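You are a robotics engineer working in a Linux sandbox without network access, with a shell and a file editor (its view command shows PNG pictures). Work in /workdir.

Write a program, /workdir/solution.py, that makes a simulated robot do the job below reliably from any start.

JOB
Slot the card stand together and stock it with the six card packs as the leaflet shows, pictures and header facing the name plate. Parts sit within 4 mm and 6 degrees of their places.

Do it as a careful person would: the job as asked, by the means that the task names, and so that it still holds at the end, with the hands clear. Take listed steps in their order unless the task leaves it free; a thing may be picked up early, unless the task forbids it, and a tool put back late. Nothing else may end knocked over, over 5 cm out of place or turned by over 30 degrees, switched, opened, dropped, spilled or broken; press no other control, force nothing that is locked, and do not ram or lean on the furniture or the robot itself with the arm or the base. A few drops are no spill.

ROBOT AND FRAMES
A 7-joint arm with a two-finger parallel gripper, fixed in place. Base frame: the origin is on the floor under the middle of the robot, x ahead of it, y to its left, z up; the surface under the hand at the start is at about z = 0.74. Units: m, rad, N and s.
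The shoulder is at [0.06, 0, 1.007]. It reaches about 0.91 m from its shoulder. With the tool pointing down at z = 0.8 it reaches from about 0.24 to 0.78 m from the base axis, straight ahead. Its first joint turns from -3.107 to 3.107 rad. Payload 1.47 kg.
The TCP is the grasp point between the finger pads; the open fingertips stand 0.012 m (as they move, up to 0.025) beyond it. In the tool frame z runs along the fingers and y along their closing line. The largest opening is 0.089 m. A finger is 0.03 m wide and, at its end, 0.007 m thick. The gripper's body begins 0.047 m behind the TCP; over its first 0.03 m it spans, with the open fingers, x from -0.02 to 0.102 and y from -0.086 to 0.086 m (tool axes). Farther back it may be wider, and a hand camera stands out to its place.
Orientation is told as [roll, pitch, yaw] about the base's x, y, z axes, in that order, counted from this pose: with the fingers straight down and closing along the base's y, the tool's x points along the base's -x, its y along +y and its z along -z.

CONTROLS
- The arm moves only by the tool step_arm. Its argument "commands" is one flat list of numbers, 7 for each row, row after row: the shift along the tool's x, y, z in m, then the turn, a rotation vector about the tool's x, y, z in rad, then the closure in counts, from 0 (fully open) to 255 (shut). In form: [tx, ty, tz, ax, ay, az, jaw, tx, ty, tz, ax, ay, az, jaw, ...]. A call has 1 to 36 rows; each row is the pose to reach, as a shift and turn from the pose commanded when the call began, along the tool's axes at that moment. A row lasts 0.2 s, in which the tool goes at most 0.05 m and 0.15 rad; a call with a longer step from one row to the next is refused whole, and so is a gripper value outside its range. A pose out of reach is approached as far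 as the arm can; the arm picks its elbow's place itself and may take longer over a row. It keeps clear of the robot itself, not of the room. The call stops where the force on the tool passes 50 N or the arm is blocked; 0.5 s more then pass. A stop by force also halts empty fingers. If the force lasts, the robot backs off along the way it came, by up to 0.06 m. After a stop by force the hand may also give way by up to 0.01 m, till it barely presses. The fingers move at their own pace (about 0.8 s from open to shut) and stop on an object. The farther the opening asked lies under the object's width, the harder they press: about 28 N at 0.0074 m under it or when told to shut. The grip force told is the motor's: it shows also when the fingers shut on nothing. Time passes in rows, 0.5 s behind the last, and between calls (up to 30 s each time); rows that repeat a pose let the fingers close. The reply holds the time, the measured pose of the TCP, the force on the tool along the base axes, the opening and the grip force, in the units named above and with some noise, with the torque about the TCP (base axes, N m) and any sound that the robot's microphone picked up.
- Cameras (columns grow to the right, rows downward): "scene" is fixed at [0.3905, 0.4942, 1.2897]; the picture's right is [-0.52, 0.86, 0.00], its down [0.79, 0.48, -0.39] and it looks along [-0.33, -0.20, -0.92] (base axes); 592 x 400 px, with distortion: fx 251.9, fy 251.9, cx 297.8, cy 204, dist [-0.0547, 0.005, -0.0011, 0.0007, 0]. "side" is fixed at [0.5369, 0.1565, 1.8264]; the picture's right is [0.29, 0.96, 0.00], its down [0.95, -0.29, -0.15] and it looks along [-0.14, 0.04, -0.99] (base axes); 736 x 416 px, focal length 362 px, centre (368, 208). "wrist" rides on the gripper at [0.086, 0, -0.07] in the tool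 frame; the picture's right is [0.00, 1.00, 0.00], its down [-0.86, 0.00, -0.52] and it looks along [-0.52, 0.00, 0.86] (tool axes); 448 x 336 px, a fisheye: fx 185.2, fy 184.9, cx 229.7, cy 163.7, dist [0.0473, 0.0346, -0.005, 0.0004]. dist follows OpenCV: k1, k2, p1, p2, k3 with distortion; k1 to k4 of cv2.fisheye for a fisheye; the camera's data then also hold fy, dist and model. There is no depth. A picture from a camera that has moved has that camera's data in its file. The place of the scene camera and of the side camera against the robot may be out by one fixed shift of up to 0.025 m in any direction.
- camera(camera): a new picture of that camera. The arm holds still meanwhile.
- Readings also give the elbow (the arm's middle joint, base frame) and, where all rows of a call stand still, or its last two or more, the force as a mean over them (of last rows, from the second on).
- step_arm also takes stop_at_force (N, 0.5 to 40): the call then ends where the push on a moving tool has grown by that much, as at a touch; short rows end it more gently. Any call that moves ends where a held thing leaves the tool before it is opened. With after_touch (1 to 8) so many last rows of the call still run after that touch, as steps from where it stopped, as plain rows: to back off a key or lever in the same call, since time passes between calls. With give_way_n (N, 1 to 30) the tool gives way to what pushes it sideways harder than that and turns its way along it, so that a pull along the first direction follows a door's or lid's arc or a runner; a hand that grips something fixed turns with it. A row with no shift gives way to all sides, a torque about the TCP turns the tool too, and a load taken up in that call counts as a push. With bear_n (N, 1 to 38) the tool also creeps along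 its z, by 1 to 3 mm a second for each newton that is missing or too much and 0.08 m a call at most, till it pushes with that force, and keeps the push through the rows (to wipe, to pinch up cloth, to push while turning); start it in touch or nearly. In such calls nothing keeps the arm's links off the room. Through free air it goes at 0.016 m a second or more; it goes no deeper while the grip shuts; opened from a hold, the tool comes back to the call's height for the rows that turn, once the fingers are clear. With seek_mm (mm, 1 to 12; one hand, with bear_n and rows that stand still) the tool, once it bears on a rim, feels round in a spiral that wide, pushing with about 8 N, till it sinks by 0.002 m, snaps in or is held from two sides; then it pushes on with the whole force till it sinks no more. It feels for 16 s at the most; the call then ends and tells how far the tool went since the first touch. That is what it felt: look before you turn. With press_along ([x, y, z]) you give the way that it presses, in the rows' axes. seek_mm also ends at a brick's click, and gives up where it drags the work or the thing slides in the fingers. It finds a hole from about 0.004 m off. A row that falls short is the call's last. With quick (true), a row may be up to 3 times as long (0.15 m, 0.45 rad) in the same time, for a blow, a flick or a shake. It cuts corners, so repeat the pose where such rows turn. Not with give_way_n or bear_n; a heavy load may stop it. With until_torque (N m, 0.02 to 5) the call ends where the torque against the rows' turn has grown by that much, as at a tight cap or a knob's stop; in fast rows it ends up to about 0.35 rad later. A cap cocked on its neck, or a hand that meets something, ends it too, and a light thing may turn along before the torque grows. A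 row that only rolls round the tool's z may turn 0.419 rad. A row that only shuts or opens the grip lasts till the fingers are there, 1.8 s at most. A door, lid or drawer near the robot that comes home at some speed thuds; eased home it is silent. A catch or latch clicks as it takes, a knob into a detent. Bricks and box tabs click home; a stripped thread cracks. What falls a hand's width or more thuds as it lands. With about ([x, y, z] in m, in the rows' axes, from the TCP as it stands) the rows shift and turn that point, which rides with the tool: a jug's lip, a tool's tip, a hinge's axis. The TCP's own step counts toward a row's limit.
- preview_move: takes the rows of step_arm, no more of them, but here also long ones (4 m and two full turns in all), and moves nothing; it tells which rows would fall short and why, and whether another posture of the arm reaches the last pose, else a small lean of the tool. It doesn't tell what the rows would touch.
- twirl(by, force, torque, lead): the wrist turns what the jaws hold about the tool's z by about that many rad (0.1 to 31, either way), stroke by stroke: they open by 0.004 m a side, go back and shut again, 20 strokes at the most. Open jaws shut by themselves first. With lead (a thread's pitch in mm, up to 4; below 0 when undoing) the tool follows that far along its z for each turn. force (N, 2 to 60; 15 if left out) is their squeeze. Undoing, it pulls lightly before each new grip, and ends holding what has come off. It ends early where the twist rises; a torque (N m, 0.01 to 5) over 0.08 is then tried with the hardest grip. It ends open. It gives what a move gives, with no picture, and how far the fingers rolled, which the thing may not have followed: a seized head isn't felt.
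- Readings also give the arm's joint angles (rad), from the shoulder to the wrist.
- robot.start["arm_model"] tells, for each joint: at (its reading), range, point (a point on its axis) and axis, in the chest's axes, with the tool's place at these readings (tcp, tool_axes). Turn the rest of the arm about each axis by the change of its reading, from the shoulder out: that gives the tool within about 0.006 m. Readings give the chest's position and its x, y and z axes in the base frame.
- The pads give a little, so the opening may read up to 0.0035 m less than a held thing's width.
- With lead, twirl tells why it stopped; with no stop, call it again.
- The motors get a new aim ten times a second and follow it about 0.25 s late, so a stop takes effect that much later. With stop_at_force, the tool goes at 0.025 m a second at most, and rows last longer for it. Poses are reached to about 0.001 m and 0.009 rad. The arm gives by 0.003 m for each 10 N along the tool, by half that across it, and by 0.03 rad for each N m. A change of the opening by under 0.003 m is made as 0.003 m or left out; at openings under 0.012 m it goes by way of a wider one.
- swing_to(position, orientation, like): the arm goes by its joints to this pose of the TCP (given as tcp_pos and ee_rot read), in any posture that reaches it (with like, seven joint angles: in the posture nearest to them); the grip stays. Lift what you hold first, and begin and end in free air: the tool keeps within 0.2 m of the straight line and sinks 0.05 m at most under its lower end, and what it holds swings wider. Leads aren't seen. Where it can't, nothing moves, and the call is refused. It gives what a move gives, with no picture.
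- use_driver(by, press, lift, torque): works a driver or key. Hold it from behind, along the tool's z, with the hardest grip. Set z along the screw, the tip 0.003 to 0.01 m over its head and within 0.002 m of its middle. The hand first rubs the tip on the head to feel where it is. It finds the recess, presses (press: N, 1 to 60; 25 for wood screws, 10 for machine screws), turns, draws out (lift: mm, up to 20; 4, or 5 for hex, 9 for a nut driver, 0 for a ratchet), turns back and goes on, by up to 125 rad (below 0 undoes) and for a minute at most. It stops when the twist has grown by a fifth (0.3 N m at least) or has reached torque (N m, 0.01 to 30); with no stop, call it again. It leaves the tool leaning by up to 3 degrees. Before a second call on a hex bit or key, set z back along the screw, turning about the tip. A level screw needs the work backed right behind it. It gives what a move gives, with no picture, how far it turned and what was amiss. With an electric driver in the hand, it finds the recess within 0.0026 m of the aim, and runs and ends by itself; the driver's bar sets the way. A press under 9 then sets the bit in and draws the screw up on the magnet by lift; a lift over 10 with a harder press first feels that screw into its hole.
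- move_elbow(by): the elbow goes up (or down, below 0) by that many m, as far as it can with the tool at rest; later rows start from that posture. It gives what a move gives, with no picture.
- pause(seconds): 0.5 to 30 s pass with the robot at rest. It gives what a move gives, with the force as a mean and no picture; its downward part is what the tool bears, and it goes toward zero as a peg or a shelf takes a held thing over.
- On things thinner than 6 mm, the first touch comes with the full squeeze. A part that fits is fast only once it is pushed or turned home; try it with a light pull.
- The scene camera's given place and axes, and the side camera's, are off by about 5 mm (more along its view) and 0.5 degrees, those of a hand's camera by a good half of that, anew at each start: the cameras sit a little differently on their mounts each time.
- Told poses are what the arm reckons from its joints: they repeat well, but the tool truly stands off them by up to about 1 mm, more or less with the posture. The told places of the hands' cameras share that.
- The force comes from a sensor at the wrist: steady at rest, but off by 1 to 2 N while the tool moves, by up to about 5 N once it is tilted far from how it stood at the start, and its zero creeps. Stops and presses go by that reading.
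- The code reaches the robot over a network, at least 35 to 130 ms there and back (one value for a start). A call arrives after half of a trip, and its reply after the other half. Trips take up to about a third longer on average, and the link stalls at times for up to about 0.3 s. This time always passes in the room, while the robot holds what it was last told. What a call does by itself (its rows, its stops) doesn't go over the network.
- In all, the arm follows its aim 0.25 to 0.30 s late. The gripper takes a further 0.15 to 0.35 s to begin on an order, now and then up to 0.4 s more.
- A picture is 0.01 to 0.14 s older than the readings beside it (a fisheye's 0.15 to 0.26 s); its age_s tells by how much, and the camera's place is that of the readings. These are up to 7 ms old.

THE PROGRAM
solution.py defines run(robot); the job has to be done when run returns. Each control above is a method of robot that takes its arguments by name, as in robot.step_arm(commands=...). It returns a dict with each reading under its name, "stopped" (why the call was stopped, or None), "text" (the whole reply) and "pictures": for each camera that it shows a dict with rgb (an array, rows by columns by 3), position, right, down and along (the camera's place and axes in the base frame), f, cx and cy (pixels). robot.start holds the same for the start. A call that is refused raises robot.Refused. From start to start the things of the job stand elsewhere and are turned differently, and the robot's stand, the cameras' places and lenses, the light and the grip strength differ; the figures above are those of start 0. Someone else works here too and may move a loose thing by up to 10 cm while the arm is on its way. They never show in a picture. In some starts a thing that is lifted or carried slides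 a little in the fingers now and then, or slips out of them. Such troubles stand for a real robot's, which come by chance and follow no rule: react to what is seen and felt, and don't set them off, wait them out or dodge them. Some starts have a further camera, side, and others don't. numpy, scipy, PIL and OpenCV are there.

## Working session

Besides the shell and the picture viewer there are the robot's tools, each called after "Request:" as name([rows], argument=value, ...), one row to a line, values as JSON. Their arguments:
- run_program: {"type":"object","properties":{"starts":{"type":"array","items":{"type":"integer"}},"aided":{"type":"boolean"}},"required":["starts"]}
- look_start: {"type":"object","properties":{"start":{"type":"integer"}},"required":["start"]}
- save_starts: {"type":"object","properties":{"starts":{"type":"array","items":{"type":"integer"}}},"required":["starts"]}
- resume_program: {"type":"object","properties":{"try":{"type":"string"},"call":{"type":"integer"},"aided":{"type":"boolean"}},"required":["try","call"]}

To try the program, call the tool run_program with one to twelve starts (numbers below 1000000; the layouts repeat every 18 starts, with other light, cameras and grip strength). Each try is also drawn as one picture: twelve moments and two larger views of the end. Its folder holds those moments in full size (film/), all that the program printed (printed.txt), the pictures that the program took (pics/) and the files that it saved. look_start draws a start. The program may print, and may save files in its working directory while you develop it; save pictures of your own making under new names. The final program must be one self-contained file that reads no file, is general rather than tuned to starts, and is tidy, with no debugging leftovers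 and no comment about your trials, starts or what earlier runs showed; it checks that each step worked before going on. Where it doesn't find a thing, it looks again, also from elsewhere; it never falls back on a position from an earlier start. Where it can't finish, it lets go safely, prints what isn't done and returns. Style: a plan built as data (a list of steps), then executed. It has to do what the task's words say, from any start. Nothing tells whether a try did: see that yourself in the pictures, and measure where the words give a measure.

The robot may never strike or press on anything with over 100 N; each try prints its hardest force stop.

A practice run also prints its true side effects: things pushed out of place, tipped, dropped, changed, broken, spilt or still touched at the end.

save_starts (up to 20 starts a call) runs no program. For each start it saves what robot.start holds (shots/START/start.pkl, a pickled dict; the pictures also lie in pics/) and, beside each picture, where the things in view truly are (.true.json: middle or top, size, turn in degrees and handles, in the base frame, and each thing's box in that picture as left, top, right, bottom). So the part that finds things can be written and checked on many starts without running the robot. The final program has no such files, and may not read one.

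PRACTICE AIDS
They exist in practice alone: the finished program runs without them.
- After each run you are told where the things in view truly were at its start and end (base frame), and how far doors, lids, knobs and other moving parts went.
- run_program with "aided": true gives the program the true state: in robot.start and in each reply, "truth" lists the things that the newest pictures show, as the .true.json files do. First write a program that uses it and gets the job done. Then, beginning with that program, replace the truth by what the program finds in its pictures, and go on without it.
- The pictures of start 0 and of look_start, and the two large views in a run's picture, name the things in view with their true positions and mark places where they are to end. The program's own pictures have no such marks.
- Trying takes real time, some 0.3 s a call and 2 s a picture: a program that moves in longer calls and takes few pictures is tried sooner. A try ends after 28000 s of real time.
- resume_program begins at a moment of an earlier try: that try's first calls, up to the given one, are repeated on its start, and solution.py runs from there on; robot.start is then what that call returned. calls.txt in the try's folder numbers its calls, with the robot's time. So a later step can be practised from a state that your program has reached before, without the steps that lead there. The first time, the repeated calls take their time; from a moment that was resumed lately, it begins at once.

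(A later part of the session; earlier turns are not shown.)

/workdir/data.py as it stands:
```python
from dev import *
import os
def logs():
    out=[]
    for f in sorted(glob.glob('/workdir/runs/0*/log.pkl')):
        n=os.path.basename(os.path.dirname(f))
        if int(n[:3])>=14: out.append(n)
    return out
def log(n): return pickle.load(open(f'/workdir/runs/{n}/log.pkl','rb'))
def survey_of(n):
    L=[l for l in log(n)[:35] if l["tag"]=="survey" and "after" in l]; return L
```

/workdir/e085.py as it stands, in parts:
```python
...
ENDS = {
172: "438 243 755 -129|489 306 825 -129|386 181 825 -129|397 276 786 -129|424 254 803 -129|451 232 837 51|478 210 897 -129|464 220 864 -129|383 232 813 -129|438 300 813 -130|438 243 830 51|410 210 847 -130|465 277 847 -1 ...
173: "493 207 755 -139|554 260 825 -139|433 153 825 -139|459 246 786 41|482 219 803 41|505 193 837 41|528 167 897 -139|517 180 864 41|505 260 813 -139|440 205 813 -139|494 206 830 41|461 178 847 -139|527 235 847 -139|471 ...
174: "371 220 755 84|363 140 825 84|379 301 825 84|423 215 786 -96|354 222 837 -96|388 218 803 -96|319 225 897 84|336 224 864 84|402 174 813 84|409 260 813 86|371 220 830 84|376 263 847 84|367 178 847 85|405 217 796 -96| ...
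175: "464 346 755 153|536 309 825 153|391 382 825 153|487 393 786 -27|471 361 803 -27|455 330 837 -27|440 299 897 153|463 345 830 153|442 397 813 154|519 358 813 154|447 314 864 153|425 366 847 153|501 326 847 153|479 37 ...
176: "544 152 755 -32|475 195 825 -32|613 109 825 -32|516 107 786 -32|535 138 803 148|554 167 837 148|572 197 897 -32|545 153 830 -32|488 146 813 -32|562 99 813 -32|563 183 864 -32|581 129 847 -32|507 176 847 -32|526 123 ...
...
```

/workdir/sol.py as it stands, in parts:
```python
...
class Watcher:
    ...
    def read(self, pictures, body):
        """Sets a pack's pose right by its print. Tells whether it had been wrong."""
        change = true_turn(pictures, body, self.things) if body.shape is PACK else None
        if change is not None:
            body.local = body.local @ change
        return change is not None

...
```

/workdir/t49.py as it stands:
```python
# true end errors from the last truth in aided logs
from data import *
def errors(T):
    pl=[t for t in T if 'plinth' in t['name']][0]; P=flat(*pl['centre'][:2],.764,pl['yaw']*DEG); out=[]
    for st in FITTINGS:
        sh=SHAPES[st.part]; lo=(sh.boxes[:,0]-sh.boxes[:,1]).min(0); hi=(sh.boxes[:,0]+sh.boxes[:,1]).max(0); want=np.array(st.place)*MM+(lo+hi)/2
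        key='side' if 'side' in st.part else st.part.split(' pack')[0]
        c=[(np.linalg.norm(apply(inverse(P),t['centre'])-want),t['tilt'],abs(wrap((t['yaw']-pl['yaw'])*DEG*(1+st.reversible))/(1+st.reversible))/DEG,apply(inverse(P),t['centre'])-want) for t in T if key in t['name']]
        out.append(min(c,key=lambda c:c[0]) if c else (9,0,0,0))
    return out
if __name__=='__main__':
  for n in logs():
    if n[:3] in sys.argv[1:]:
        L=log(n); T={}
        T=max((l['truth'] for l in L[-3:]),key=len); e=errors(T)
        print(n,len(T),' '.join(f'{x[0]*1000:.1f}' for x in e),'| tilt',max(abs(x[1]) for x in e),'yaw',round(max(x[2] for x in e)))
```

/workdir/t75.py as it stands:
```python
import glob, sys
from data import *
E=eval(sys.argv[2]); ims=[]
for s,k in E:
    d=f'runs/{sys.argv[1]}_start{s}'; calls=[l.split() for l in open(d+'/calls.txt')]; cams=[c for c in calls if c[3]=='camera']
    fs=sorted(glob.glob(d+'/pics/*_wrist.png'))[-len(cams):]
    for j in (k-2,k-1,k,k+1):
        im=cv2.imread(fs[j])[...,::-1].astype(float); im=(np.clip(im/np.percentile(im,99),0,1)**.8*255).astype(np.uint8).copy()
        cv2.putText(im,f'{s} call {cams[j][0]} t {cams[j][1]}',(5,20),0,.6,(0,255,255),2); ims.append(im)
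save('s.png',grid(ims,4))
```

View /workdir/v/s.png

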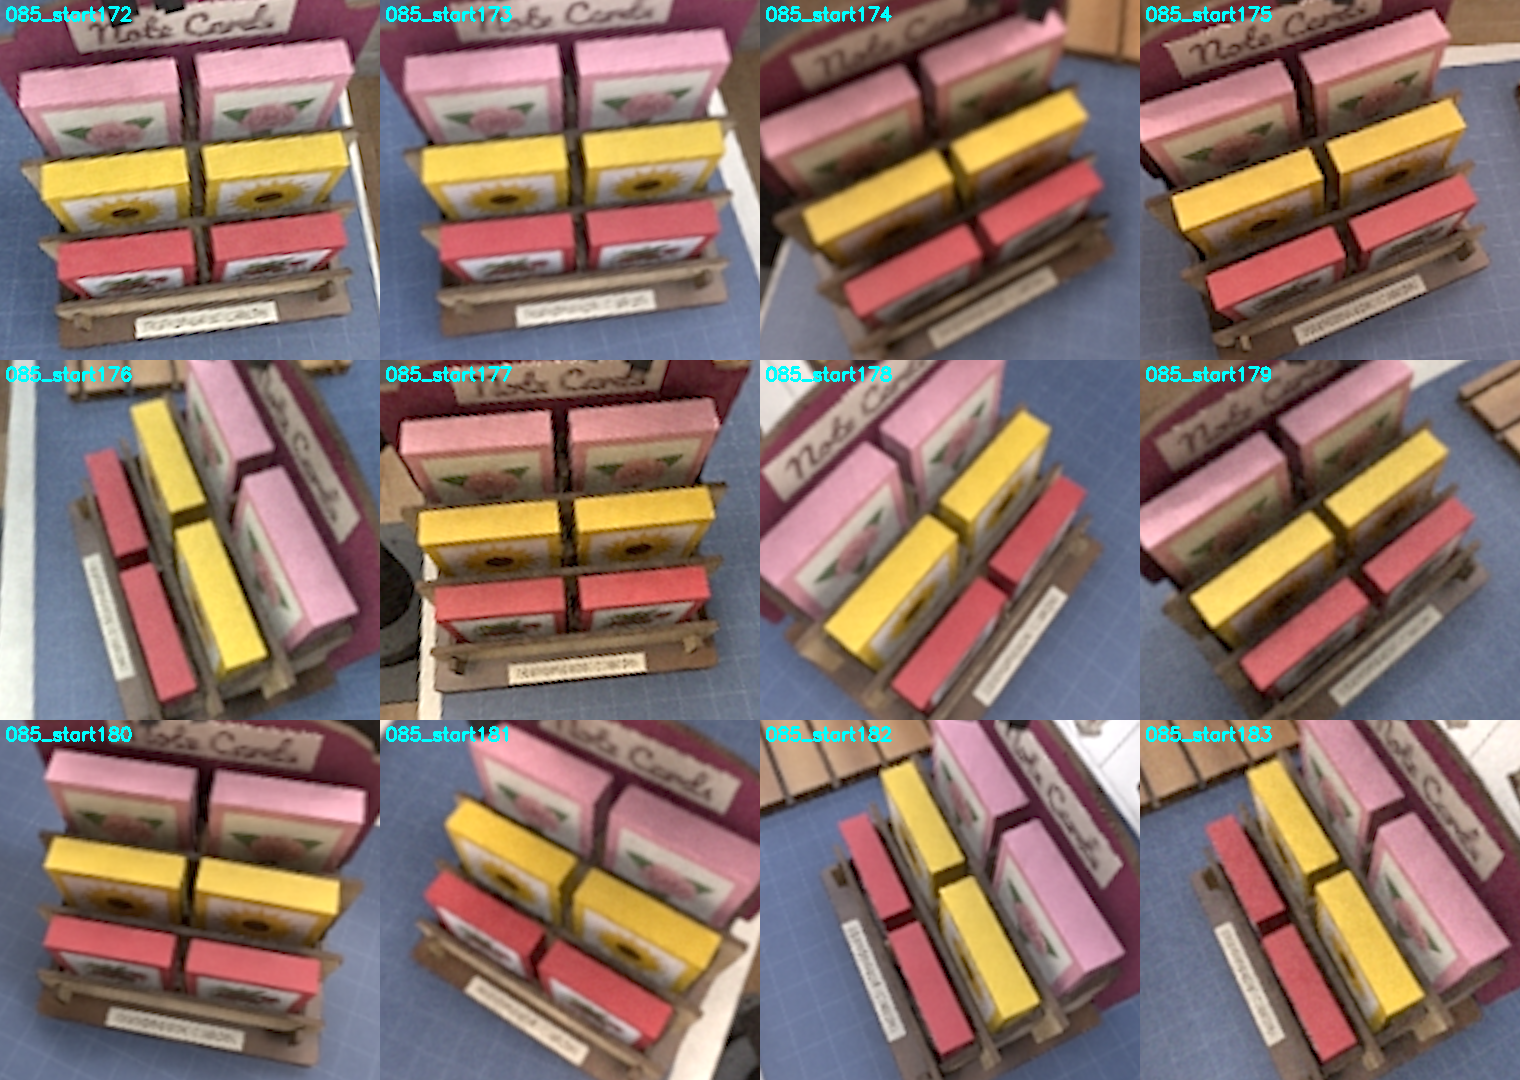

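```bash
cd /workdir; cat t73.py t72.py | cut -c1-260 | head -70; cat t140.py
```

```text
# rectified front views of the finished stand from the last pictures of unaided runs
import glob, json
from t72 import *
def front(d, end):
    v=list(map(float,end.split('|')[0].split())); pl=flat(v[0]/1000,v[1]/1000,.764,v[3]*DEG); best=None
    for f in sorted(glob.glob(d+'/pics/*_wrist.json'))[-3:]:
        j=json.load(open(f)); j['rgb']=cv2.imread(f[:-4]+'png')[...,::-1]
        p=Picture(j,Body('camera',None,CAMERA),0.004); e=apply(inverse(pl),p.pose[:3,3])
        if best is None or e[1]<best[0]: best=(e[1],p)
    p=best[1]; eye=p.pose[:3,3]; c=apply(pl,(0,0,.085)); z=unit(c-eye); x=unit(np.cross(z,Z)); y=np.cross(z,x)
    u,v=np.meshgrid(np.linspace(-.115,.115,380),np.linspace(-.11,.11,360)); im=sample(p.rgb,p.project(c+u[...,None]*x+v[...,None]*y),cv2.INTER_CUBIC)
    im=(np.clip(im/np.percentile(im,99.5),0,1)**.4*255).astype(np.uint8).copy(); cv2.putText(im,d[5:],(5,20),0,.6,(0,255,255),2); return im
def fronts(run,ENDS): save('s.png',grid([front(f'runs/{run}_start{s}',e) for s,e in ENDS.items()],4))
if __name__=='__main__': fronts('042',ENDS)
from t49 import *
ENDS = {
110: "530 276 755 -45|473 333 825 -45|588 219 825 -45|493 238 786 135|518 264 803 135|543 288 837 135|567 313 897 -45|505 251 796 -45|536 219 813 -45|474 281 813 -45|555 300 864 135|499 306 847 -45|561 244 847 -45|531 276 830 135|524 331 881 -45|586 270 881 -4
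111: "460 206 755 -45|404 264 825 -45|518 149 825 -45|423 169 786 135|448 194 803 135|473 219 837 -45|498 243 897 -45|486 231 864 -45|406 214 813 -45|467 152 813 -45|436 183 796 135|491 175 847 -45|430 237 847 -45|460 207 830 -45|454 262 881 -45|516 201 881 -4
112: "495 265 755 56|449 199 825 55|541 333 825 55|538 236 786 56|509 256 803 -124|480 276 837 -124|451 295 897 56|523 246 796 56|549 282 813 55|500 211 813 56|466 286 864 -124|470 230 847 56|519 302 847 55|494 266 830 -124|442 250 881 56|490 322 881 56",
113: "395 319 755 -155|469 353 825 -155|322 285 825 -155|374 366 786 -155|388 334 803 25|403 303 837 25|418 271 897 -155|410 286 864 25|341 333 813 -155|420 370 813 -156|396 318 830 25|356 301 847 -156|435 337 847 -155|381 350 796 25|449 305 881 -155|371 269 8
114: "391 175 755 149|460 133 825 149|321 217 825 149|418 220 786 -31|400 190 803 -31|382 160 837 -31|364 130 897 149|408 205 796 -31|372 227 813 149|446 182 813 149|372 145 864 149|428 153 847 149|353 198 847 149|390 175 830 -31|336 169 881 149|410 124 881 14
115: "486 253 755 -41|426 307 825 -41|547 199 825 -41|452 214 786 -42|475 240 803 139|498 267 837 139|521 293 897 -41|464 227 796 -41|496 197 813 -42|431 255 813 -41|510 280 864 -41|453 281 847 -41|519 224 847 -41|486 254 830 -41|477 308 881 -41|542 250 881 -4
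116: "448 146 755 78|431 67 825 78|465 225 825 78|499 135 786 -102|465 142 803 78|431 149 837 -102|397 157 897 78|414 153 864 78|492 180 813 78|473 95 813 78|482 139 796 -102|458 188 847 78|440 104 847 78|447 146 830 78|404 111 881 78|424 196 881 78",
117: "486 257 755 54|438 192 825 54|534 323 825 54|528 226 786 -126|499 247 803 -126|471 268 837 -126|443 288 897 54|457 278 864 54|488 201 813 54|541 271 813 54|485 257 830 54|512 292 847 54|460 222 847 54|513 237 796 -127|432 243 881 54|484 313 881 54",
118: "438 243 755 -129|489 305 825 -129|386 180 825 -129|397 276 786 51|424 254 803 -129|452 231 837 -129|479 209 897 -129|466 220 864 -129|382 232 813 -130|439 298 813 -130|438 242 830 51|410 210 847 -129|465 277 847 -129|411 264 796 51|492 254 881 -130|437 1
119: "493 207 755 -138|554 260 825 -139|433 153 825 -139|459 246 786 -138|482 219 803 -138|505 193 837 42|528 167 897 -138|517 180 864 41|502 263 813 -139|438 205 813 -138|471 233 796 42|461 178 847 -138|526 236 847 -139|494 206 830 -138|484 151 881 -139|549 2
}
NAMES="plinth,side,side,low rail,tall rail,tall rail,header,shelf,strawberry,strawberry,shelf,sunflower,sunflower,shelf,rose,rose".split(',')
def show(ENDS):
  for s,t in ENDS.items():
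    T=[dict(name=n,centre=np.array(v[:3])/1000,yaw=v[3],tilt=0) for n,r in zip(NAMES,t.split('|')) for v in [list(map(float,r.split()))]]
    e=errors(T); print(s,' '.join(f'{x[0]*1000:.1f}' for x in e),'| max',f'{max(x[0] for x in e)*1000:.1f}','yaw',round(max(x[2] for x in e)))
if __name__=='__main__': show(ENDS)
# list pictures of an unaided run with hand pose; usage: t140.py RUN_startS k0 k1 [show...]
import glob, sys
from data import *
d='runs/'+sys.argv[1]; calls=[l.split() for l in open(d+'/calls.txt')]; cams=[c for c in calls if c[3]=='camera']
fs=sorted(glob.glob(d+'/pics/*_wrist.png'))[-len(cams):]
ims=[]
for j in range(int(sys.argv[2]),int(sys.argv[3])):
    J=json.load(open(fs[j][:-3]+'json')); told=frame(np.array([J['right'],J['down'],J['along']]).T,J['position'])@inverse(CAMERA)
    print(j,cams[j][0],cams[j][1],np.round(told[:3,3],3),f'lean {lean_of(told)/DEG:.0f}')
    if len(sys.argv)>4 and j in eval(sys.argv[4]):
        im=cv2.imread(fs[j])[...,::-1].astype(float); im=(np.clip(im/np.percentile(im,99),0,1)**.8*255).astype(np.uint8).copy()
        cv2.putText(im,f'{j} call {cams[j][0]} t {cams[j][1]}',(5,20),0,.6,(0,255,255),2); ims.append(im)
if ims: save('s.png',grid(ims,4))
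```

```bash
cd /workdir; cat t49.py | cut -c1-220; cat > t150.py <<'EOF'
import re, numpy as np
src=open('e085.py').read(); ENDS=eval(src[src.index('{'):src.rindex('}')+1])
for s,t in ENDS.items():
    R=np.array([list(map(float,r.split())) for r in t.split('|')])
    # frame from the plinth's turn, refined by the sides and rails
    yaw=np.radians(R[0,3]); c=R[0,:2]
    def loc(p,c,yaw): d=p-c; return np.array([d@[np.cos(yaw),np.sin(yaw)],d@[-np.sin(yaw),np.cos(yaw)]])
    L=np.array([loc(r[:2],c,yaw) for r in R])
    out=[]
    for k,y in ((8,-35),(9,-35),(11,0),(12,0),(14,35),(15,35)):
        out.append(f'({np.sign(L[k,0]):+.0f} {abs(L[k,0])-42:+.1f} {L[k,1]-y:+.1f})')
    print(s,' '.join(out),' mean of frame parts',np.round(L[1:7].mean(0),1))
EOF
python3 t150.py
```

```text
# true end errors from the last truth in aided logs
from data import *
def errors(T):
    pl=[t for t in T if 'plinth' in t['name']][0]; P=flat(*pl['centre'][:2],.764,pl['yaw']*DEG); out=[]
    for st in FITTINGS:
        sh=SHAPES[st.part]; lo=(sh.boxes[:,0]-sh.boxes[:,1]).min(0); hi=(sh.boxes[:,0]+sh.boxes[:,1]).max(0); want=np.array(st.place)*MM+(lo+hi)/2
        key='side' if 'side' in st.part else st.part.split(' pack')[0]
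        c=[(np.linalg.norm(apply(inverse(P),t['centre'])-want),t['tilt'],abs(wrap((t['yaw']-pl['yaw'])*DEG*(1+st.reversible))/(1+st.reversible))/DEG,apply(inverse(P),t['centre'])-want) for t in T if key in t['name']]
        out.append(min(c,key=lambda c:c[0]) if c else (9,0,0,0))
    return out
if __name__=='__main__':
  for n in logs():
    if n[:3] in sys.argv[1:]:
        L=log(n); T={}
        T=max((l['truth'] for l in L[-3:]),key=len); e=errors(T)
        print(n,len(T),' '.join(f'{x[0]*1000:.1f}' for x in e),'| tilt',max(abs(x[1]) for x in e),'yaw',round(max(x[2] for x in e)))
172 (+1 +1.2 -0.8) (-1 +2.3 -0.9) (+1 +1.3 -1.0) (-1 +1.4 -0.4) (-1 +0.7 -1.4) (+1 +1.4 -1.2)  mean of frame parts [ 0.2 -0.5]
173 (-1 +1.8 +2.9) (+1 -0.7 +1.7) (+1 +1.2 +0.9) (-1 +2.0 +1.2) (+1 +0.1 +1.3) (-1 +0.9 +1.0)  mean of frame parts [0.1 0.8]
174 (-1 +0.5 -0.6) (+1 +1.8 +1.4) (+1 +1.3 -0.5) (-1 +0.2 -0.4) (-1 +1.0 +0.7) (+1 +1.5 +0.7)  mean of frame parts [0.2 0. ]
175 (+1 +0.8 -0.5) (-1 +1.6 -0.7) (+1 +1.8 -0.1) (-1 +0.0 +1.0) (+1 +1.6 +0.7) (-1 -0.1 +0.9)  mean of frame parts [0.4 0.6]
176 (-1 +2.3 +0.2) (+1 +1.4 -0.4) (+1 +1.6 +0.1) (-1 +2.1 +0.7) (-1 +1.4 +0.4) (+1 +0.9 +0.1)  mean of frame parts [0.1 0.2]
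177 (+1 -0.3 -1.1) (-1 +2.5 +0.4) (+1 +0.4 +0.0) (-1 +2.5 -0.7) (+1 -0.3 -0.4) (-1 +2.5 -0.4)  mean of frame parts [-0.   0.2]
178 (-1 +1.0 -1.0) (+1 +1.0 -1.0) (+1 +2.0 -0.0) (-1 +0.0 +1.0) (-1 +0.0 +1.0) (+1 +2.0 +1.0)  mean of frame parts [0.3 0.2]
179 (+1 +1.7 +0.3) (-1 +2.5 +2.7) (+1 +0.8 -0.3) (-1 +0.8 +0.3) (+1 +0.9 +1.1) (-1 +1.5 +1.1)  mean of frame parts [0.4 0.9]
180 (-1 +0.5 -1.0) (+1 +0.7 -1.2) (-1 +1.9 -0.7) (+1 -0.3 +0.5) (+1 +1.0 +0.2) (-1 +2.3 -2.1)  mean of frame parts [-0.1 -0.2]
181 (+1 +0.1 -0.4) (-1 +0.7 +1.4) (+1 +1.3 +1.0) (-1 +0.8 +1.2) (-1 +0.7 -0.4) (+1 +0.5 +0.0)  mean of frame parts [-0.5  0.7]
182 (+1 -0.3 +0.4) (-1 +2.5 +0.4) (-1 +1.8 +0.0) (+1 +0.4 -0.0) (-1 +1.8 +0.4) (+1 +1.1 -0.4)  mean of frame parts [-0.5  0.2]
183 (-1 +1.8 -0.4) (+1 +1.1 +0.4) (+1 -1.0 +1.4) (-1 +1.8 +0.0) (-1 +1.8 +0.4) (+1 +0.4 +0.4)  mean of frame parts [-0.1  0.6]
```

```bash
cd /workdir; cat src/j_worker.py src/h_plan.py
```

```text
# ---------------------------------------------------------------- handling the parts

FAR = 0.81
RELEASED = give(1.2, 1.2, 2, 1, 1, 0.8)
SHELVED = give(1.5, 2, 0.2, 0.7, 0.3, 0.8)
NUDGES = ((0, 0), (0, 0), (0.9, 0), (-0.9, 0), (0, 1), (0, -1), (0.9, 1), (-0.9, -1), (0.9, -1), (-0.9, 1))
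WIDE_NUDGES = [(0, y) for y in (0, 0, 1, -1, 2, -2, 3, -3, 0)]


class Worker(Watcher):
    """Carries out the steps of the plan."""

    def __init__(self, robot):
        super().__init__(robot)
        self.grip = self.origin = self.focus = None
        self.redone, self.failed, self.unreached = [], [], []

    # ------------------------------------------------------------ what to do next

    def to_come(self, steps):
        """The parts that these steps will add to the stand."""
        return [Body(step.part, SHAPES[step.part], self.place(step)) for step in steps if step not in self.placed]

    def goals(self, step, room):
        """The spots in the stand that would do for a step."""
        stand, shape = self.plinth.pose, SHAPES[step.part]
        way = [stand[:3, :3] @ offset * MM for offset in step.way]
        aim = self.place(step) @ shift(*np.multiply(step.aim, MM))
        back = stand[:3, 1] * (1 if shape in STANCES else 4)
        return [Spot(room, shape, aim @ flip, way, back=back) for flip in FLIPS[:1 + step.reversible]]

    def warn(self, spot):
        """Adds to the cost of the grips that would take the hand near a pose that it has not got to."""
        for tool in self.unreached:
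            spot.guess += 6 * (np.abs(spot.tools - tool) < (0.2, 0.2, 0.2, 0.1)).all((1, 2))
        return spot

    def start(self, body, *without):
        """Where a part rests, as a spot to take it from. Grips that have failed on it cost more."""
        spot, widths = Spot(self.room(body, *without), body.shape, body.pose, taking=True), GRIPS[body.shape][1]
        for grip in (grip for other, grip in self.failed if other is body):
            spot.guess += 0.7 * (widths == widths[grip]) + 1.5 * (np.arange(len(widths)) == grip)
        return self.warn(spot)

    def stops(self, room, shape, *keep_off):
        """All stopovers for a part that are clear of these spaces."""
        stops = fixture_stops(room, shape, self.rack) + mat_stops(room, shape, self.bench.pose)
        stops += fixture_stops(room, shape, self.plinth)
        return [(self.warn(put), self.warn(take)) for put, take in stops
                if all(put.itself.gap(*space) > 0.018 for space in keep_off)]

    def in_the_way(self, steps):
        """The loose parts that lie where these steps are to put theirs."""
        parts = self.to_come(steps)
        return [body for body in self.loose() if parts and Room(parts).gap(body.pose, body.shape.boxes) < 0.005]

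    def step_for(self, body):
        return next(step for step in FITTINGS if step.part == body.name and step not in self.placed)

    def aside(self, body, *keep_off):
        """The move by which a part is best set aside for later, clear of these spaces, or None."""
        step, start = self.step_for(body), self.start(body)
        later = Room(start.room.bodies + self.to_come(FITTINGS[:FITTINGS.index(step)]))
        goals = self.goals(step, later)
        grip, goal = plan_grip(start, goals, lambda: self.stops(later, body.shape, *keep_off), direct=False)
        if goal is None and not self.placed and body.shape not in STANCES:
            tops = [self.plinth.pose @ turn(Z, yaw * DEG) @ RESTS[body.shape][0] for yaw in range(0, 360, 15)]
            grip, goal = best_grip(start, [Spot(start.room, body.shape, top) for top in tops])[1:]
        return goal and (self.shift_part, body, grip, goal, None)

    def moves(self, step):
        """The moves that would bring a step nearer, best first. A move is a method and its arguments."""
        yield from (self.aside(body) for body in self.in_the_way([step]) if body.name != step.part)
        options = []
        for body in self.things:
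            if body.name == step.part and body not in self.placed.values():
                start = self.start(body)
                goals, distance = self.goals(step, start.room), np.linalg.norm(body.pose[:3, 3] - SHOULDER)
                urgent = body in self.in_the_way(FITTINGS) or body.pose[2, 2] < 0.99
                options.append((min(best_grip(start, goals)[0], 20) + distance - 30 * urgent, body, start, goals))
        options.sort(key=lambda option: option[0])
        for _, body, start, goals in options:
            grip, goal = plan_grip(start, goals, lambda: self.stops(start.room, body.shape))
            yield goal and (self.shift_part, body, grip, goal, step if goal in goals else None)
        for (_, body, _, _), other in itertools.product(options, self.things):
            near = apart(body.pose, other.pose)[0] < 0.3
            if near and other.shape in GRIPS and other not in (body, *self.placed.values()):
                yield from self.unblock(body, [other])
        for body in (body for body in self.loose() if body.name == step.part):
            yield from self.way_out(body)
            yield from self.reach_for(body)

    def make_room(self, others, width, *tools):
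        """Moves that take some of these parts out of the space that hand and arm need at these poses."""
        spaces = [space for tool in tools for space in [(tool, hand_boxes(width)), *arm_links(tool)]]
        return (self.aside(other, *spaces) for other in others
                if min(Room([other]).gap(*space) for space in spaces) < 0.014)

    def unblock(self, body, others):
        """Moves that make room for a grip which would fit a part if it were not for these others."""
        freed = self.start(body, *others)
        goals = self.goals(self.step_for(body), freed.room)
        grip, goal = plan_grip(freed, goals, lambda: self.stops(freed.room, body.shape))
        if goal:
            tools = freed.tools[grip], freed.tools[grip] @ STAND_OFF, goal.tools[grip]
            yield from self.make_room(others, opening(GRIPS[body.shape][1][grip]), *tools)

    def way_out(self, body):
        """For a part that no grip fits: a push after which one does, else moves that make room for a grip or a push."""
        for others in ([], [other for other in self.loose() if other is not body]):
            yield from self.unblock(body, others) if others else ()
            room = self.room(body, *others)
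            goals, stops = self.goals(self.step_for(body), room), self.stops(room, body.shape)
            for spot, first, last in pushes(room, body):
                if plan_grip(spot, goals, stops.copy)[1]:
                    yield from self.make_room(others, 0.004, first, last)
                    yield not others and (self.push, body, first, last)
                    break

    def reach_for(self, body):
        """For a far part that no grip fits: moves towards raking it in with a rail or a shelf."""
        start = self.start(body)
        if radius_of(body.pose) < FAR or best_grip(start, [start])[2]:
            return
        for shape, rake in itertools.product((LOW_RAIL, TALL_RAIL, SHELF), self.things):
            if rake.shape is shape and rake not in (body, *self.placed.values()):
                start, spots = self.start(rake), list(rakes(self.room(rake, body), body, shape))
                grip, goal = plan_grip(start, spots, lambda: self.stops(start.room, shape)) if spots else (None, None)
                if goal in spots:
                    yield self.rake_in, rake, grip, goal, body
                yield goal and (self.shift_part, rake, grip, goal, None)

    def advance(self, moves):
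        """Makes the first of these moves. Tells whether there was one."""
        for action, *arguments in filter(None, moves):
            action(*arguments)
            return True
        return False

    # ------------------------------------------------------------ one move

    def confirm(self, body):
        """Measures a part that is about to be taken, and checks the others in view. Gives the picture."""
        for _ in range(3):
            before, slack = body.local, looseness(body)
            picture, found = self.measure({body: slack})
            found[body] = self.refit(picture, body, found[body], before, 0.3 * slack)
            for other in [body, *self.loose()]:
                if amiss(found[other], 0.6 if other is body else 0.45):
                    self.focus = other.pose[:3, 3]
                    self.lose(other)
                    raise Trouble(f"the {other.name} is not where it was")
            if apart(before, body.local)[0] < 0.003:
                break
        return picture

    def take(self, body, grip):
        """Picks a part up. Leaves it, and gives False, if it turns out to stand another way round."""
        arm, (pose, width, _) = self.arm, grip_of(body.shape, grip)
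        self.focus = body.pose[:3, 3]
        self.spread(opening(width))
        self.go(body.pose @ pose @ STAND_OFF)
        picture = self.confirm(body)
        if self.read([picture], body):
            return False
        arm.move(body.pose @ pose @ shift(z=-0.03))
        unloaded = arm.weight
        touched = arm.feel(body.pose @ pose, 6)
        miss = untwist(inverse(body.pose @ pose) @ arm.tool)
        self.held, self.grip, self.origin = body, grip, body.pose
        body.local, body.parent = inverse(pose @ twist(miss * (1, 0, 1, 0, 1, 0))), picture.hand
        if touched:
            raise Trouble(f"the fingers met something on their way to the {body.name}")
        arm.open_to(max(0.0, width - (0.006 if body.shape is PACK else 0.008)))
        gripped = max(0.0015, width - 0.0052) < arm.width < width + 0.002
        if not gripped or amiss(self.measure({body: self.slack(0, 0.4)})[1][body], 0.5):
            raise Trouble(f"the fingers missed the {body.name}")
        arm.holding = arm.width
        self.straighten()
        low = arm.aim
        if arm.feel(shift(z=0.018) @ low, 12) or arm.weight > unloaded + 3:
            arm.move(low, 0.02)
            arm.holding = None
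            raise Trouble(f"the {body.name} is caught")
        return True

    def straighten(self):
        """Turns a panel that leans a little upright on its foot, as it would bind in a slot."""
        pose, shape = self.held.pose, self.held.shape
        normal, points = pose[:3, shape.boxes[0, 1].argmin()], apply(pose, shape.points)
        if shape in STANCES and 2 * DEG < abs(normal[2]) < 8 * DEG:
            foot = shift(*points[points[:, 2].argmin()] + 0.006 * Z)
            self.arm.move(foot @ turn(np.cross(Z, normal), normal[2]) @ inverse(foot) @ self.arm.aim, 0.02)

    def slack(self, slide, swing):
        """The give of the held part in the fingers, if it may have slid down and swung by so many mm and degrees."""
        axes = self.held.local[:3, :3]
        closing, down = np.abs(axes[1]), np.abs((self.arm.tool[2, :3] * (1, 0, 1)) @ axes)
        return give(*(0.8 - 0.3 * closing + slide * down + (swing - 0.4) * (1 - closing)),
                    *(0.4 + (swing - 0.4) * (0.3 + 0.7 * closing)))

    def measure_load(self):
        """Measures the held part against the stand, first as hanging steady, then as having swung."""
        body = self.held
        picture, found = self.measure({self.plinth: STANDING, body: self.slack(2, 0.4)})
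        if amiss(self.refit(picture, body, found[body], body.local, self.slack(4, 4)), 0.4):
            raise Trouble(f"the {body.name} has shifted in the fingers")

    def was_in_slot(self):
        """Whether a panel that has stopped too high has only slid in the fingers: then it stops higher by the slot."""
        arm, low, level = self.arm, self.arm.aim, self.arm.tool[2, 3]
        beside = shift(*0.005 * (low @ self.held.local)[:3, self.held.shape.boxes[0, 1].argmin()]) @ low
        arm.follow([shift(z=0.022) @ low, shift(z=0.022) @ beside], 0.03)
        arm.feel(beside, 5, 0.02)
        return arm.tool[2, 3] - level > 0.007

    def put(self, goal, step=None):
        """Sets the held part down: in the stand if a step is given, else on a stopover."""
        arm, body, anchor = self.arm, self.held, self.plinth if step else self.bench
        seat, (hold, width, weakness) = inverse(anchor.pose) @ goal.pose, grip_of(body.shape, self.grip)

        def tool_at(offset):
            return shift(*offset) @ anchor.pose @ seat @ inverse(body.local)

        def go_down(nudge):
            for k, offset in enumerate(goal.way):
                if k and arm.feel(tool_at(offset + nudge), 5):
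                    return
                if k < 2:
                    self.measure_load()
                    arm.move(tool_at(offset + nudge), 0.03)
            room, sinks = self.room(body), np.arange(6 + (step.aim[2] if step else 0), -8, -1) * MM
            ends = [tool_at(nudge - sink * Z) for sink in sinks]
            arm.feel(next((end for end in ends if room.gap(end, hand_boxes(width), 0.004) > 0), ends[-1]), 5, 0.02)

        self.go(tool_at(goal.way[0]), 0.1)
        self.focus = goal.pose[:3, 3]
        for misses, nudge in enumerate(NUDGES if step else WIDE_NUDGES):
            go_down(anchor.pose[:3, :2] @ nudge * MM)
            short = arm.tool[2, 3] - tool_at(0 * Z)[2, 3]
            if short < min(0.011, goal.way[0][2] / 3.5):
                break
            if short < 0.024 and body.shape in STANCES and self.was_in_slot():
                body.local = shift(*-short * arm.tool[2, :3]) @ body.local
            arm.move(shift(z=tool_at(goal.way[0])[2, 3] - arm.aim[2, 3]) @ arm.aim, 0.04)
        else:
            raise Trouble(f"the {body.name} does not go in")
        high = arm.tool[2, 3] - (anchor.pose @ seat @ hold)[2, 3]
        arm.open_to(opening(width, True))
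        self.held = None
        body.put(anchor.pose @ seat, self.plinth if step else None)
        if step:
            self.placed[step] = body
        if step and body.shape is PACK:
            self.centre(step, body, width)
        arm.move(arm.aim @ STAND_OFF, 0.05)
        picture, found = self.measure({self.plinth: STANDING, body: RELEASED if step else looseness(body)})
        # A panel is seen edge-on here, which hides whether it has jammed askew after a bump, a slide or an odd grip.
        doubt = body.shape in STANCES and (misses or high > 3 * MM or weakness > 3)
        if amiss(found[body], 0.5 if step else 0.65) or step and (doubt or not self.in_place(step, body, *TOLERANCE)):
            self.review(self.take_stock(self.focus), [step])
        elif self.read([picture], body):
            self.review([], [step])

    def centre(self, step, body, width):
        """Moves a pack that stands between the open fingers to the middle of its shelf, which is deeper than it."""
        arm = self.arm
        body.local = shift(z=-step.aim[2] * MM) @ body.local
        found = self.measure({self.plinth: STANDING, body: SHELVED})[1][body]
        error = body.local[1, 3] - step.place[1] * MM
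        if 1.3 * MM < abs(error) < 6 * MM and not amiss(found, 0.6):
            low, across = arm.aim, shift(*-0.85 * error * self.plinth.pose[:3, 1])
            arm.open_to(width - 0.006)
            arm.move(shift(z=0.003) @ low, 0.02)
            arm.feel(across @ arm.aim, 4)
            arm.feel(shift(z=-0.003) @ arm.aim, 4)
            arm.open_to(opening(width, True))
            body.put(across @ body.pose, self.plinth)

    def shift_part(self, body, grip, goal, step):
        """Carries out one move. If it fails, remembers the grip, and any pose that the hand did not get to."""
        try:
            if self.take(body, grip):
                self.put(goal, step)
        except Trouble:
            if self.held:
                self.failed.append((body, grip))
            if self.arm.holding or not (self.held or self.missing):
                self.unreached.append((goal if self.held else body).pose @ GRIPS[body.shape][0][grip])
            raise

    def push(self, body, first, last):
        """Slides a part along with the shut fingers, and looks where it has got to."""
        arm = self.arm
        self.focus = body.pose[:3, 3]
        self.spread(0.004)
        self.go(shift(z=0.04) @ first)
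        self.confirm(body)
        if arm.feel(first, 5):
            raise Trouble(f"the fingers met something on their way to the {body.name}")
        arm.feel(last, 8)
        self.focus = self.focus + (arm.tool - first)[:3, 3]
        arm.move(shift(*0.005 * unit((first - last)[:3, 3]) + 0.003 * Z) @ arm.aim)
        self.lose(body)
        self.take_stock(self.focus)

    def rake_in(self, rake, grip, spot, body):
        """Draws a far part nearer with a long one, puts that back, and looks where the first has got to."""
        if self.take(rake, grip):
            arm, above, pull = self.arm, shift(*spot.way[0]), shift(*spot.way[-1])
            self.go(above @ spot.pose @ inverse(rake.local), 0.1)
            self.measure({body: looseness(body), rake: self.slack(2, 2)})
            arm.move(above @ spot.pose @ inverse(rake.local), 0.03)
            arm.feel(shift(z=-1.5 * MM) @ spot.pose @ inverse(rake.local), 5)
            arm.feel(pull @ arm.aim, 6)
            arm.move(above @ shift(*-0.1 * spot.way[-1]) @ arm.aim, 0.04)
            body.put(pull @ body.pose)
            self.put_back()
            self.lose(body)
            self.take_stock(body.pose[:3, 3])

    def put_back(self):
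        """Sets the held part down where it came from, or else on a stopover."""
        room, shape = self.room(self.held), self.held.shape
        spots = [Spot(room, shape, self.origin), *(put for put, _ in self.stops(room, shape))]
        self.put(min(spots, key=lambda spot: spot.cost(self.grip) + (spot is not spots[0])))

    def review(self, pictures, steps):
        """Takes those of these steps as not done whose part sits badly and can be taken out again."""
        for step, body in [(step, self.placed[step]) for step in steps if step in self.placed]:
            self.read(pictures, body)
            if not self.in_place(step, body, *TOLERANCE) and body in self.movable() and self.redone.count(step) < 2:
                start = self.start(body)
                if best_grip(start, [start])[2]:
                    self.redone.append(step)
                    body.put(self.placed.pop(step).pose)

    # ------------------------------------------------------------ the steps

    def gather(self):
        """Fetches the loose parts that lie at the edge of the arm's reach or will be screened by the stand."""
        def effort(body, bodies):
            spot = Spot(Room(bodies), body.shape, body.pose, taking=True)
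            return best_grip(spot, [spot])[0] / 2

        for _ in range(12):
            fixed = [body for body in self.things if body not in self.loose()]
            screened = [body for body in self.loose()
                        if effort(body, fixed + self.to_come(FITTINGS)) > max(effort(body, fixed) + 1.5, 5)]
            far = [body for body in self.loose() if radius_of(body.pose) > FAR]
            asides = map(self.aside, self.in_the_way(FITTINGS) + screened + far)
            if not self.advance(itertools.chain(asides, *map(self.reach_for, far))):
                return

    def doubt(self, name):
        """Has the loose parts of a kind that no grip fits searched for afresh, as their poses may be mistaken."""
        for body in self.loose():
            if body.name == name and body not in self.doubted:
                self.focus = body.pose[:3, 3]
                self.doubted.append(body)
                self.lose(body)

    def install(self, step):
        """Brings a part to its place, by way of stopovers if need be, after any earlier one that has come out."""
        for _ in range(12):
            due = next((due for due in FITTINGS[:FITTINGS.index(step) + 1] if due not in self.placed), None)
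            if due is None:
                return
            if not self.advance(self.moves(due)):
                self.doubt(due.part)
                raise Trouble(f"no {due.part} can be taken")
        raise Trouble(f"the {step.part} does not get to its place")

    def inspect(self):
        """Looks the finished stand over, and mends what can be mended."""
        self.review(self.take_stock(apply(self.plinth.pose, 0.07 * Z)), FITTINGS)
        self.install(FITTINGS[-1])

    # ------------------------------------------------------------ when something goes wrong

    def free_hand(self):
        """Puts what is held back or on a stopover, failing that straight down, and lifts the hand clear."""
        arm, focus = self.arm, self.focus
        with contextlib.suppress(*TROUBLES):
            if arm.holding:
                arm.feel(shift(z=0.03) @ arm.aim, 10)
                self.put_back()
                self.focus = focus
        with contextlib.suppress(*TROUBLES):
            if arm.holding:
                arm.feel(shift(z=TABLE - arm.aim[2, 3]) @ arm.aim, 5)
        if self.held:
            body, self.held = self.held, None
            body.put(arm.tool @ body.local)
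            self.focus = np.r_[body.pose[:2, 3], MAT + 0.03]
            body.put(self.origin)
            self.lose(body)
        if self.grip is not None or arm.jaw:
            arm.open_to(arm.width + 0.012)
        arm.feel(arm.aim @ STAND_OFF, 10)

    def attempt(self, step):
        """Carries a step out, taking stock and trying again after each trouble. Gives the last trouble, or None."""
        action, last = getattr(self, step.action), None
        for _ in range(8):
            try:
                if last:
                    self.free_hand()
                if last and step.action != "survey":
                    self.take_stock(self.plinth.pose[:3, 3] if self.focus is None else self.focus)
                return action(step) if step.part else action()
            except TROUBLES as trouble:
                last = trouble
        return last

    def withdraw(self):
        """Lets go safely of anything still held and raises the hand well clear."""
        with contextlib.suppress(*TROUBLES):
            self.free_hand()
        with contextlib.suppress(*TROUBLES):
            self.arm.follow([self.arm.aim, *arch_over(self.arm.aim, self.arm.aim, 1.05, self.arm.spin)[0]], 0.1)


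def run(robot):
    worker = Worker(robot)
    for step in PLAN:
        trouble = worker.attempt(step)
        if trouble:
            print(f"Stopped at: {step.action} {step.part}".strip() + f", because {trouble}.")
            break
    worker.withdraw()
    undone = [step.part for step in FITTINGS
              if step not in worker.placed or not worker.in_place(step, worker.placed[step], 4 * MM, 6 * DEG)]
    print("Not in place: " + ", ".join(undone) if undone else "The stand is built and stocked.")


# ---------------------------------------------------------------- the plan

# place: in mm from the middle of the plinth's top, with the name plate towards -y.
# aim: how far from that place to steer. way: where the part pauses on its way down, from the aim.
# Between two packs only a fingertip fits, so the second is aimed high: held well, it slides the last bit by itself.
Step = namedtuple("Step", "action part place aim way reversible", defaults=("", None, (0, 0, 0), (), False))
TIERS = (("rose", 35, 74), ("sunflower", 0, 40), ("strawberry", -35, 6))
FITTINGS = [
    Step("install", "left side", (-85, 0, -11), way=((0, 0, 22),)),
    Step("install", "right side", (85, 0, -11), way=((0, 0, 22),)),
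    Step("install", "low rail", (0, -52.5, 2.7), way=((0, 0, 39),), reversible=True),
    Step("install", "tall rail", (0, -17.5, 2.7), way=((0, 0, 73),), reversible=True),
    Step("install", "tall rail", (0, 17.5, 36.7), way=((0, 0, 73),), reversible=True),
    Step("install", "header", (0, 52.5, 70.7), way=((0, 0, 73),)),
    *(Step("install", "shelf", (0, y, z), (0, 0.8, 0), ((0, -28, 76), (0, -5, 44), (0, 0, 42)), reversible=True)
      for _, y, z in TIERS),
    *(Step("install", f"{kind} pack", (42 * side, y, z + 43), (side, 0, high), ((0, -12, above), (0, 0, above)))
      for kind, y, z in TIERS for side, high, above in ((-1, 2.5, 62), (1, 13.5, 51))),
]
PLAN = [Step("survey"), Step("gather"), *FITTINGS, Step("inspect")]
```

```bash
cd /workdir; python3 t75.py 085 "[(174,16),(174,25),(174,33),(174,38),(174,62)]"; cp v/s.png v/ep1.png; python3 t75.py 085 "[(176,27),(176,34),(176,51),(176,84),(177,80)]"; cp v/s.png v/ep2.png; python3 t75.py 085 "[(178,23),(178,50),(178,54),(178,111)]"; cp v/s.png v/ep3.png; python3 t75.py 085 "[(179,20),(179,29),(179,46),(180,23)]"; cp v/s.png v/ep4.png; sed -n 45,60p runs/085_start174/calls.txt | cut -c1-250
```

```text
45 114.7 s step_arm
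46 116.8 s step_arm
47 118.2 s step_arm
48 120.1 s step_arm
49 120.1 s camera
50 121.7 s step_arm
51 125.7 s step_arm
52 125.8 s camera
53 130.2 s step_arm
54 130.3 s camera
55 134.7 s step_arm
56 134.8 s camera
57 137.3 s step_arm
58 141.4 s step_arm
59 141.4 s camera
60 142.8 s step_arm
```

View /workdir/v/ep1.png

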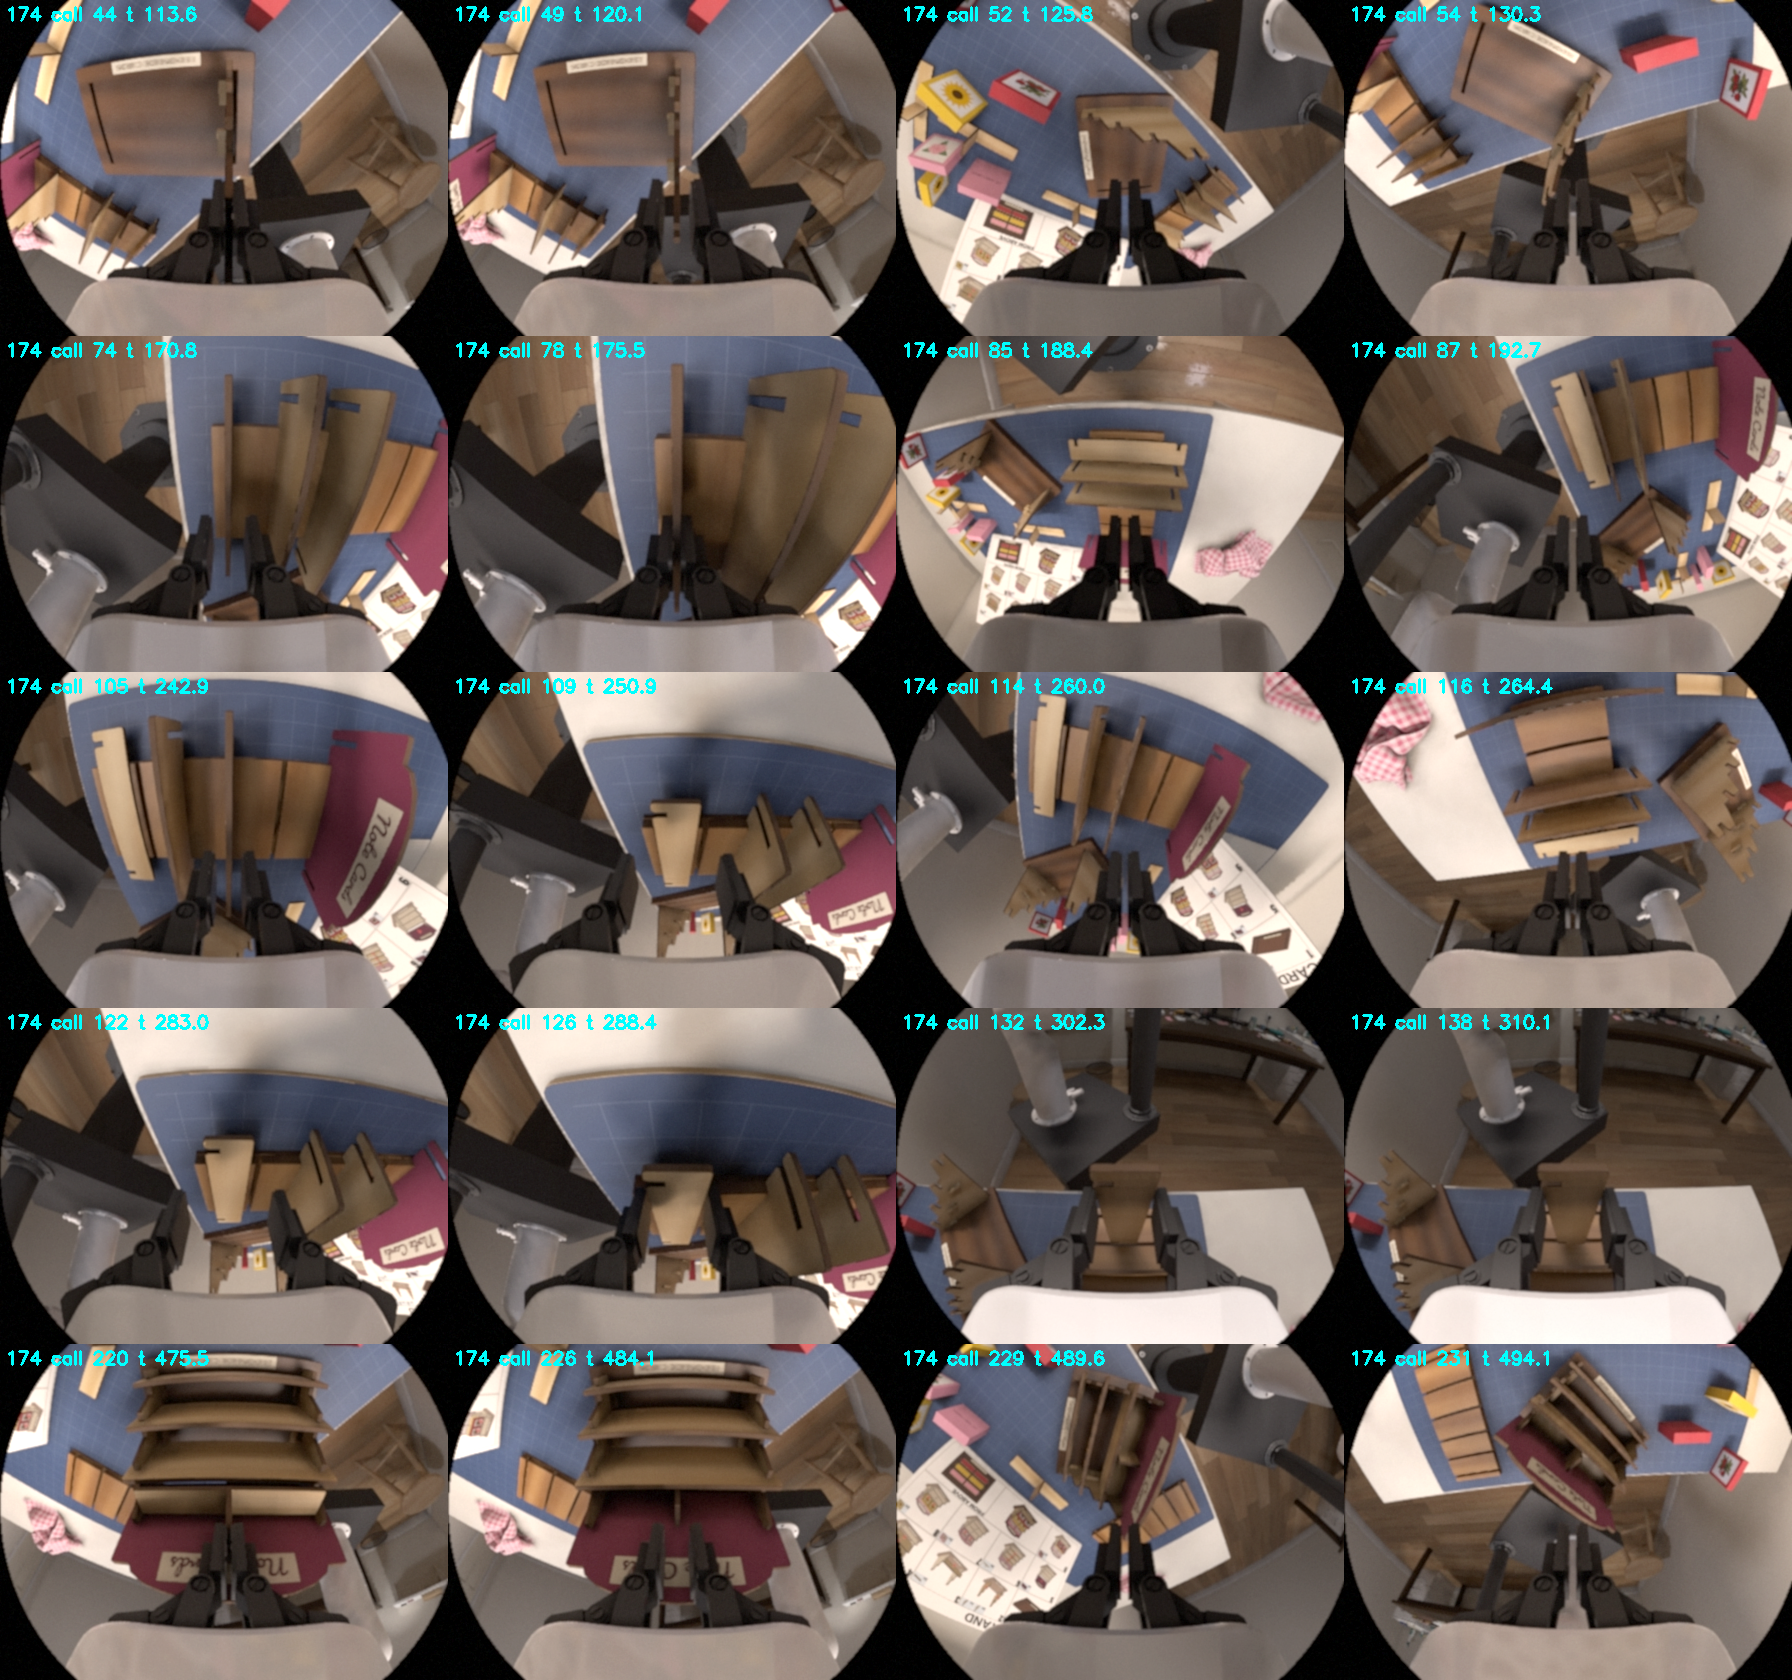

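```bash
cd /workdir; python3 -c "
import cv2
for k in (2,3,4):
    im=cv2.imread(f'v/ep{k}.png'); cv2.imwrite(f'v/ep{k}s.png',cv2.resize(im,None,fx=.8,fy=.8,interpolation=cv2.INTER_AREA))
"
```

```text
(no output)
```

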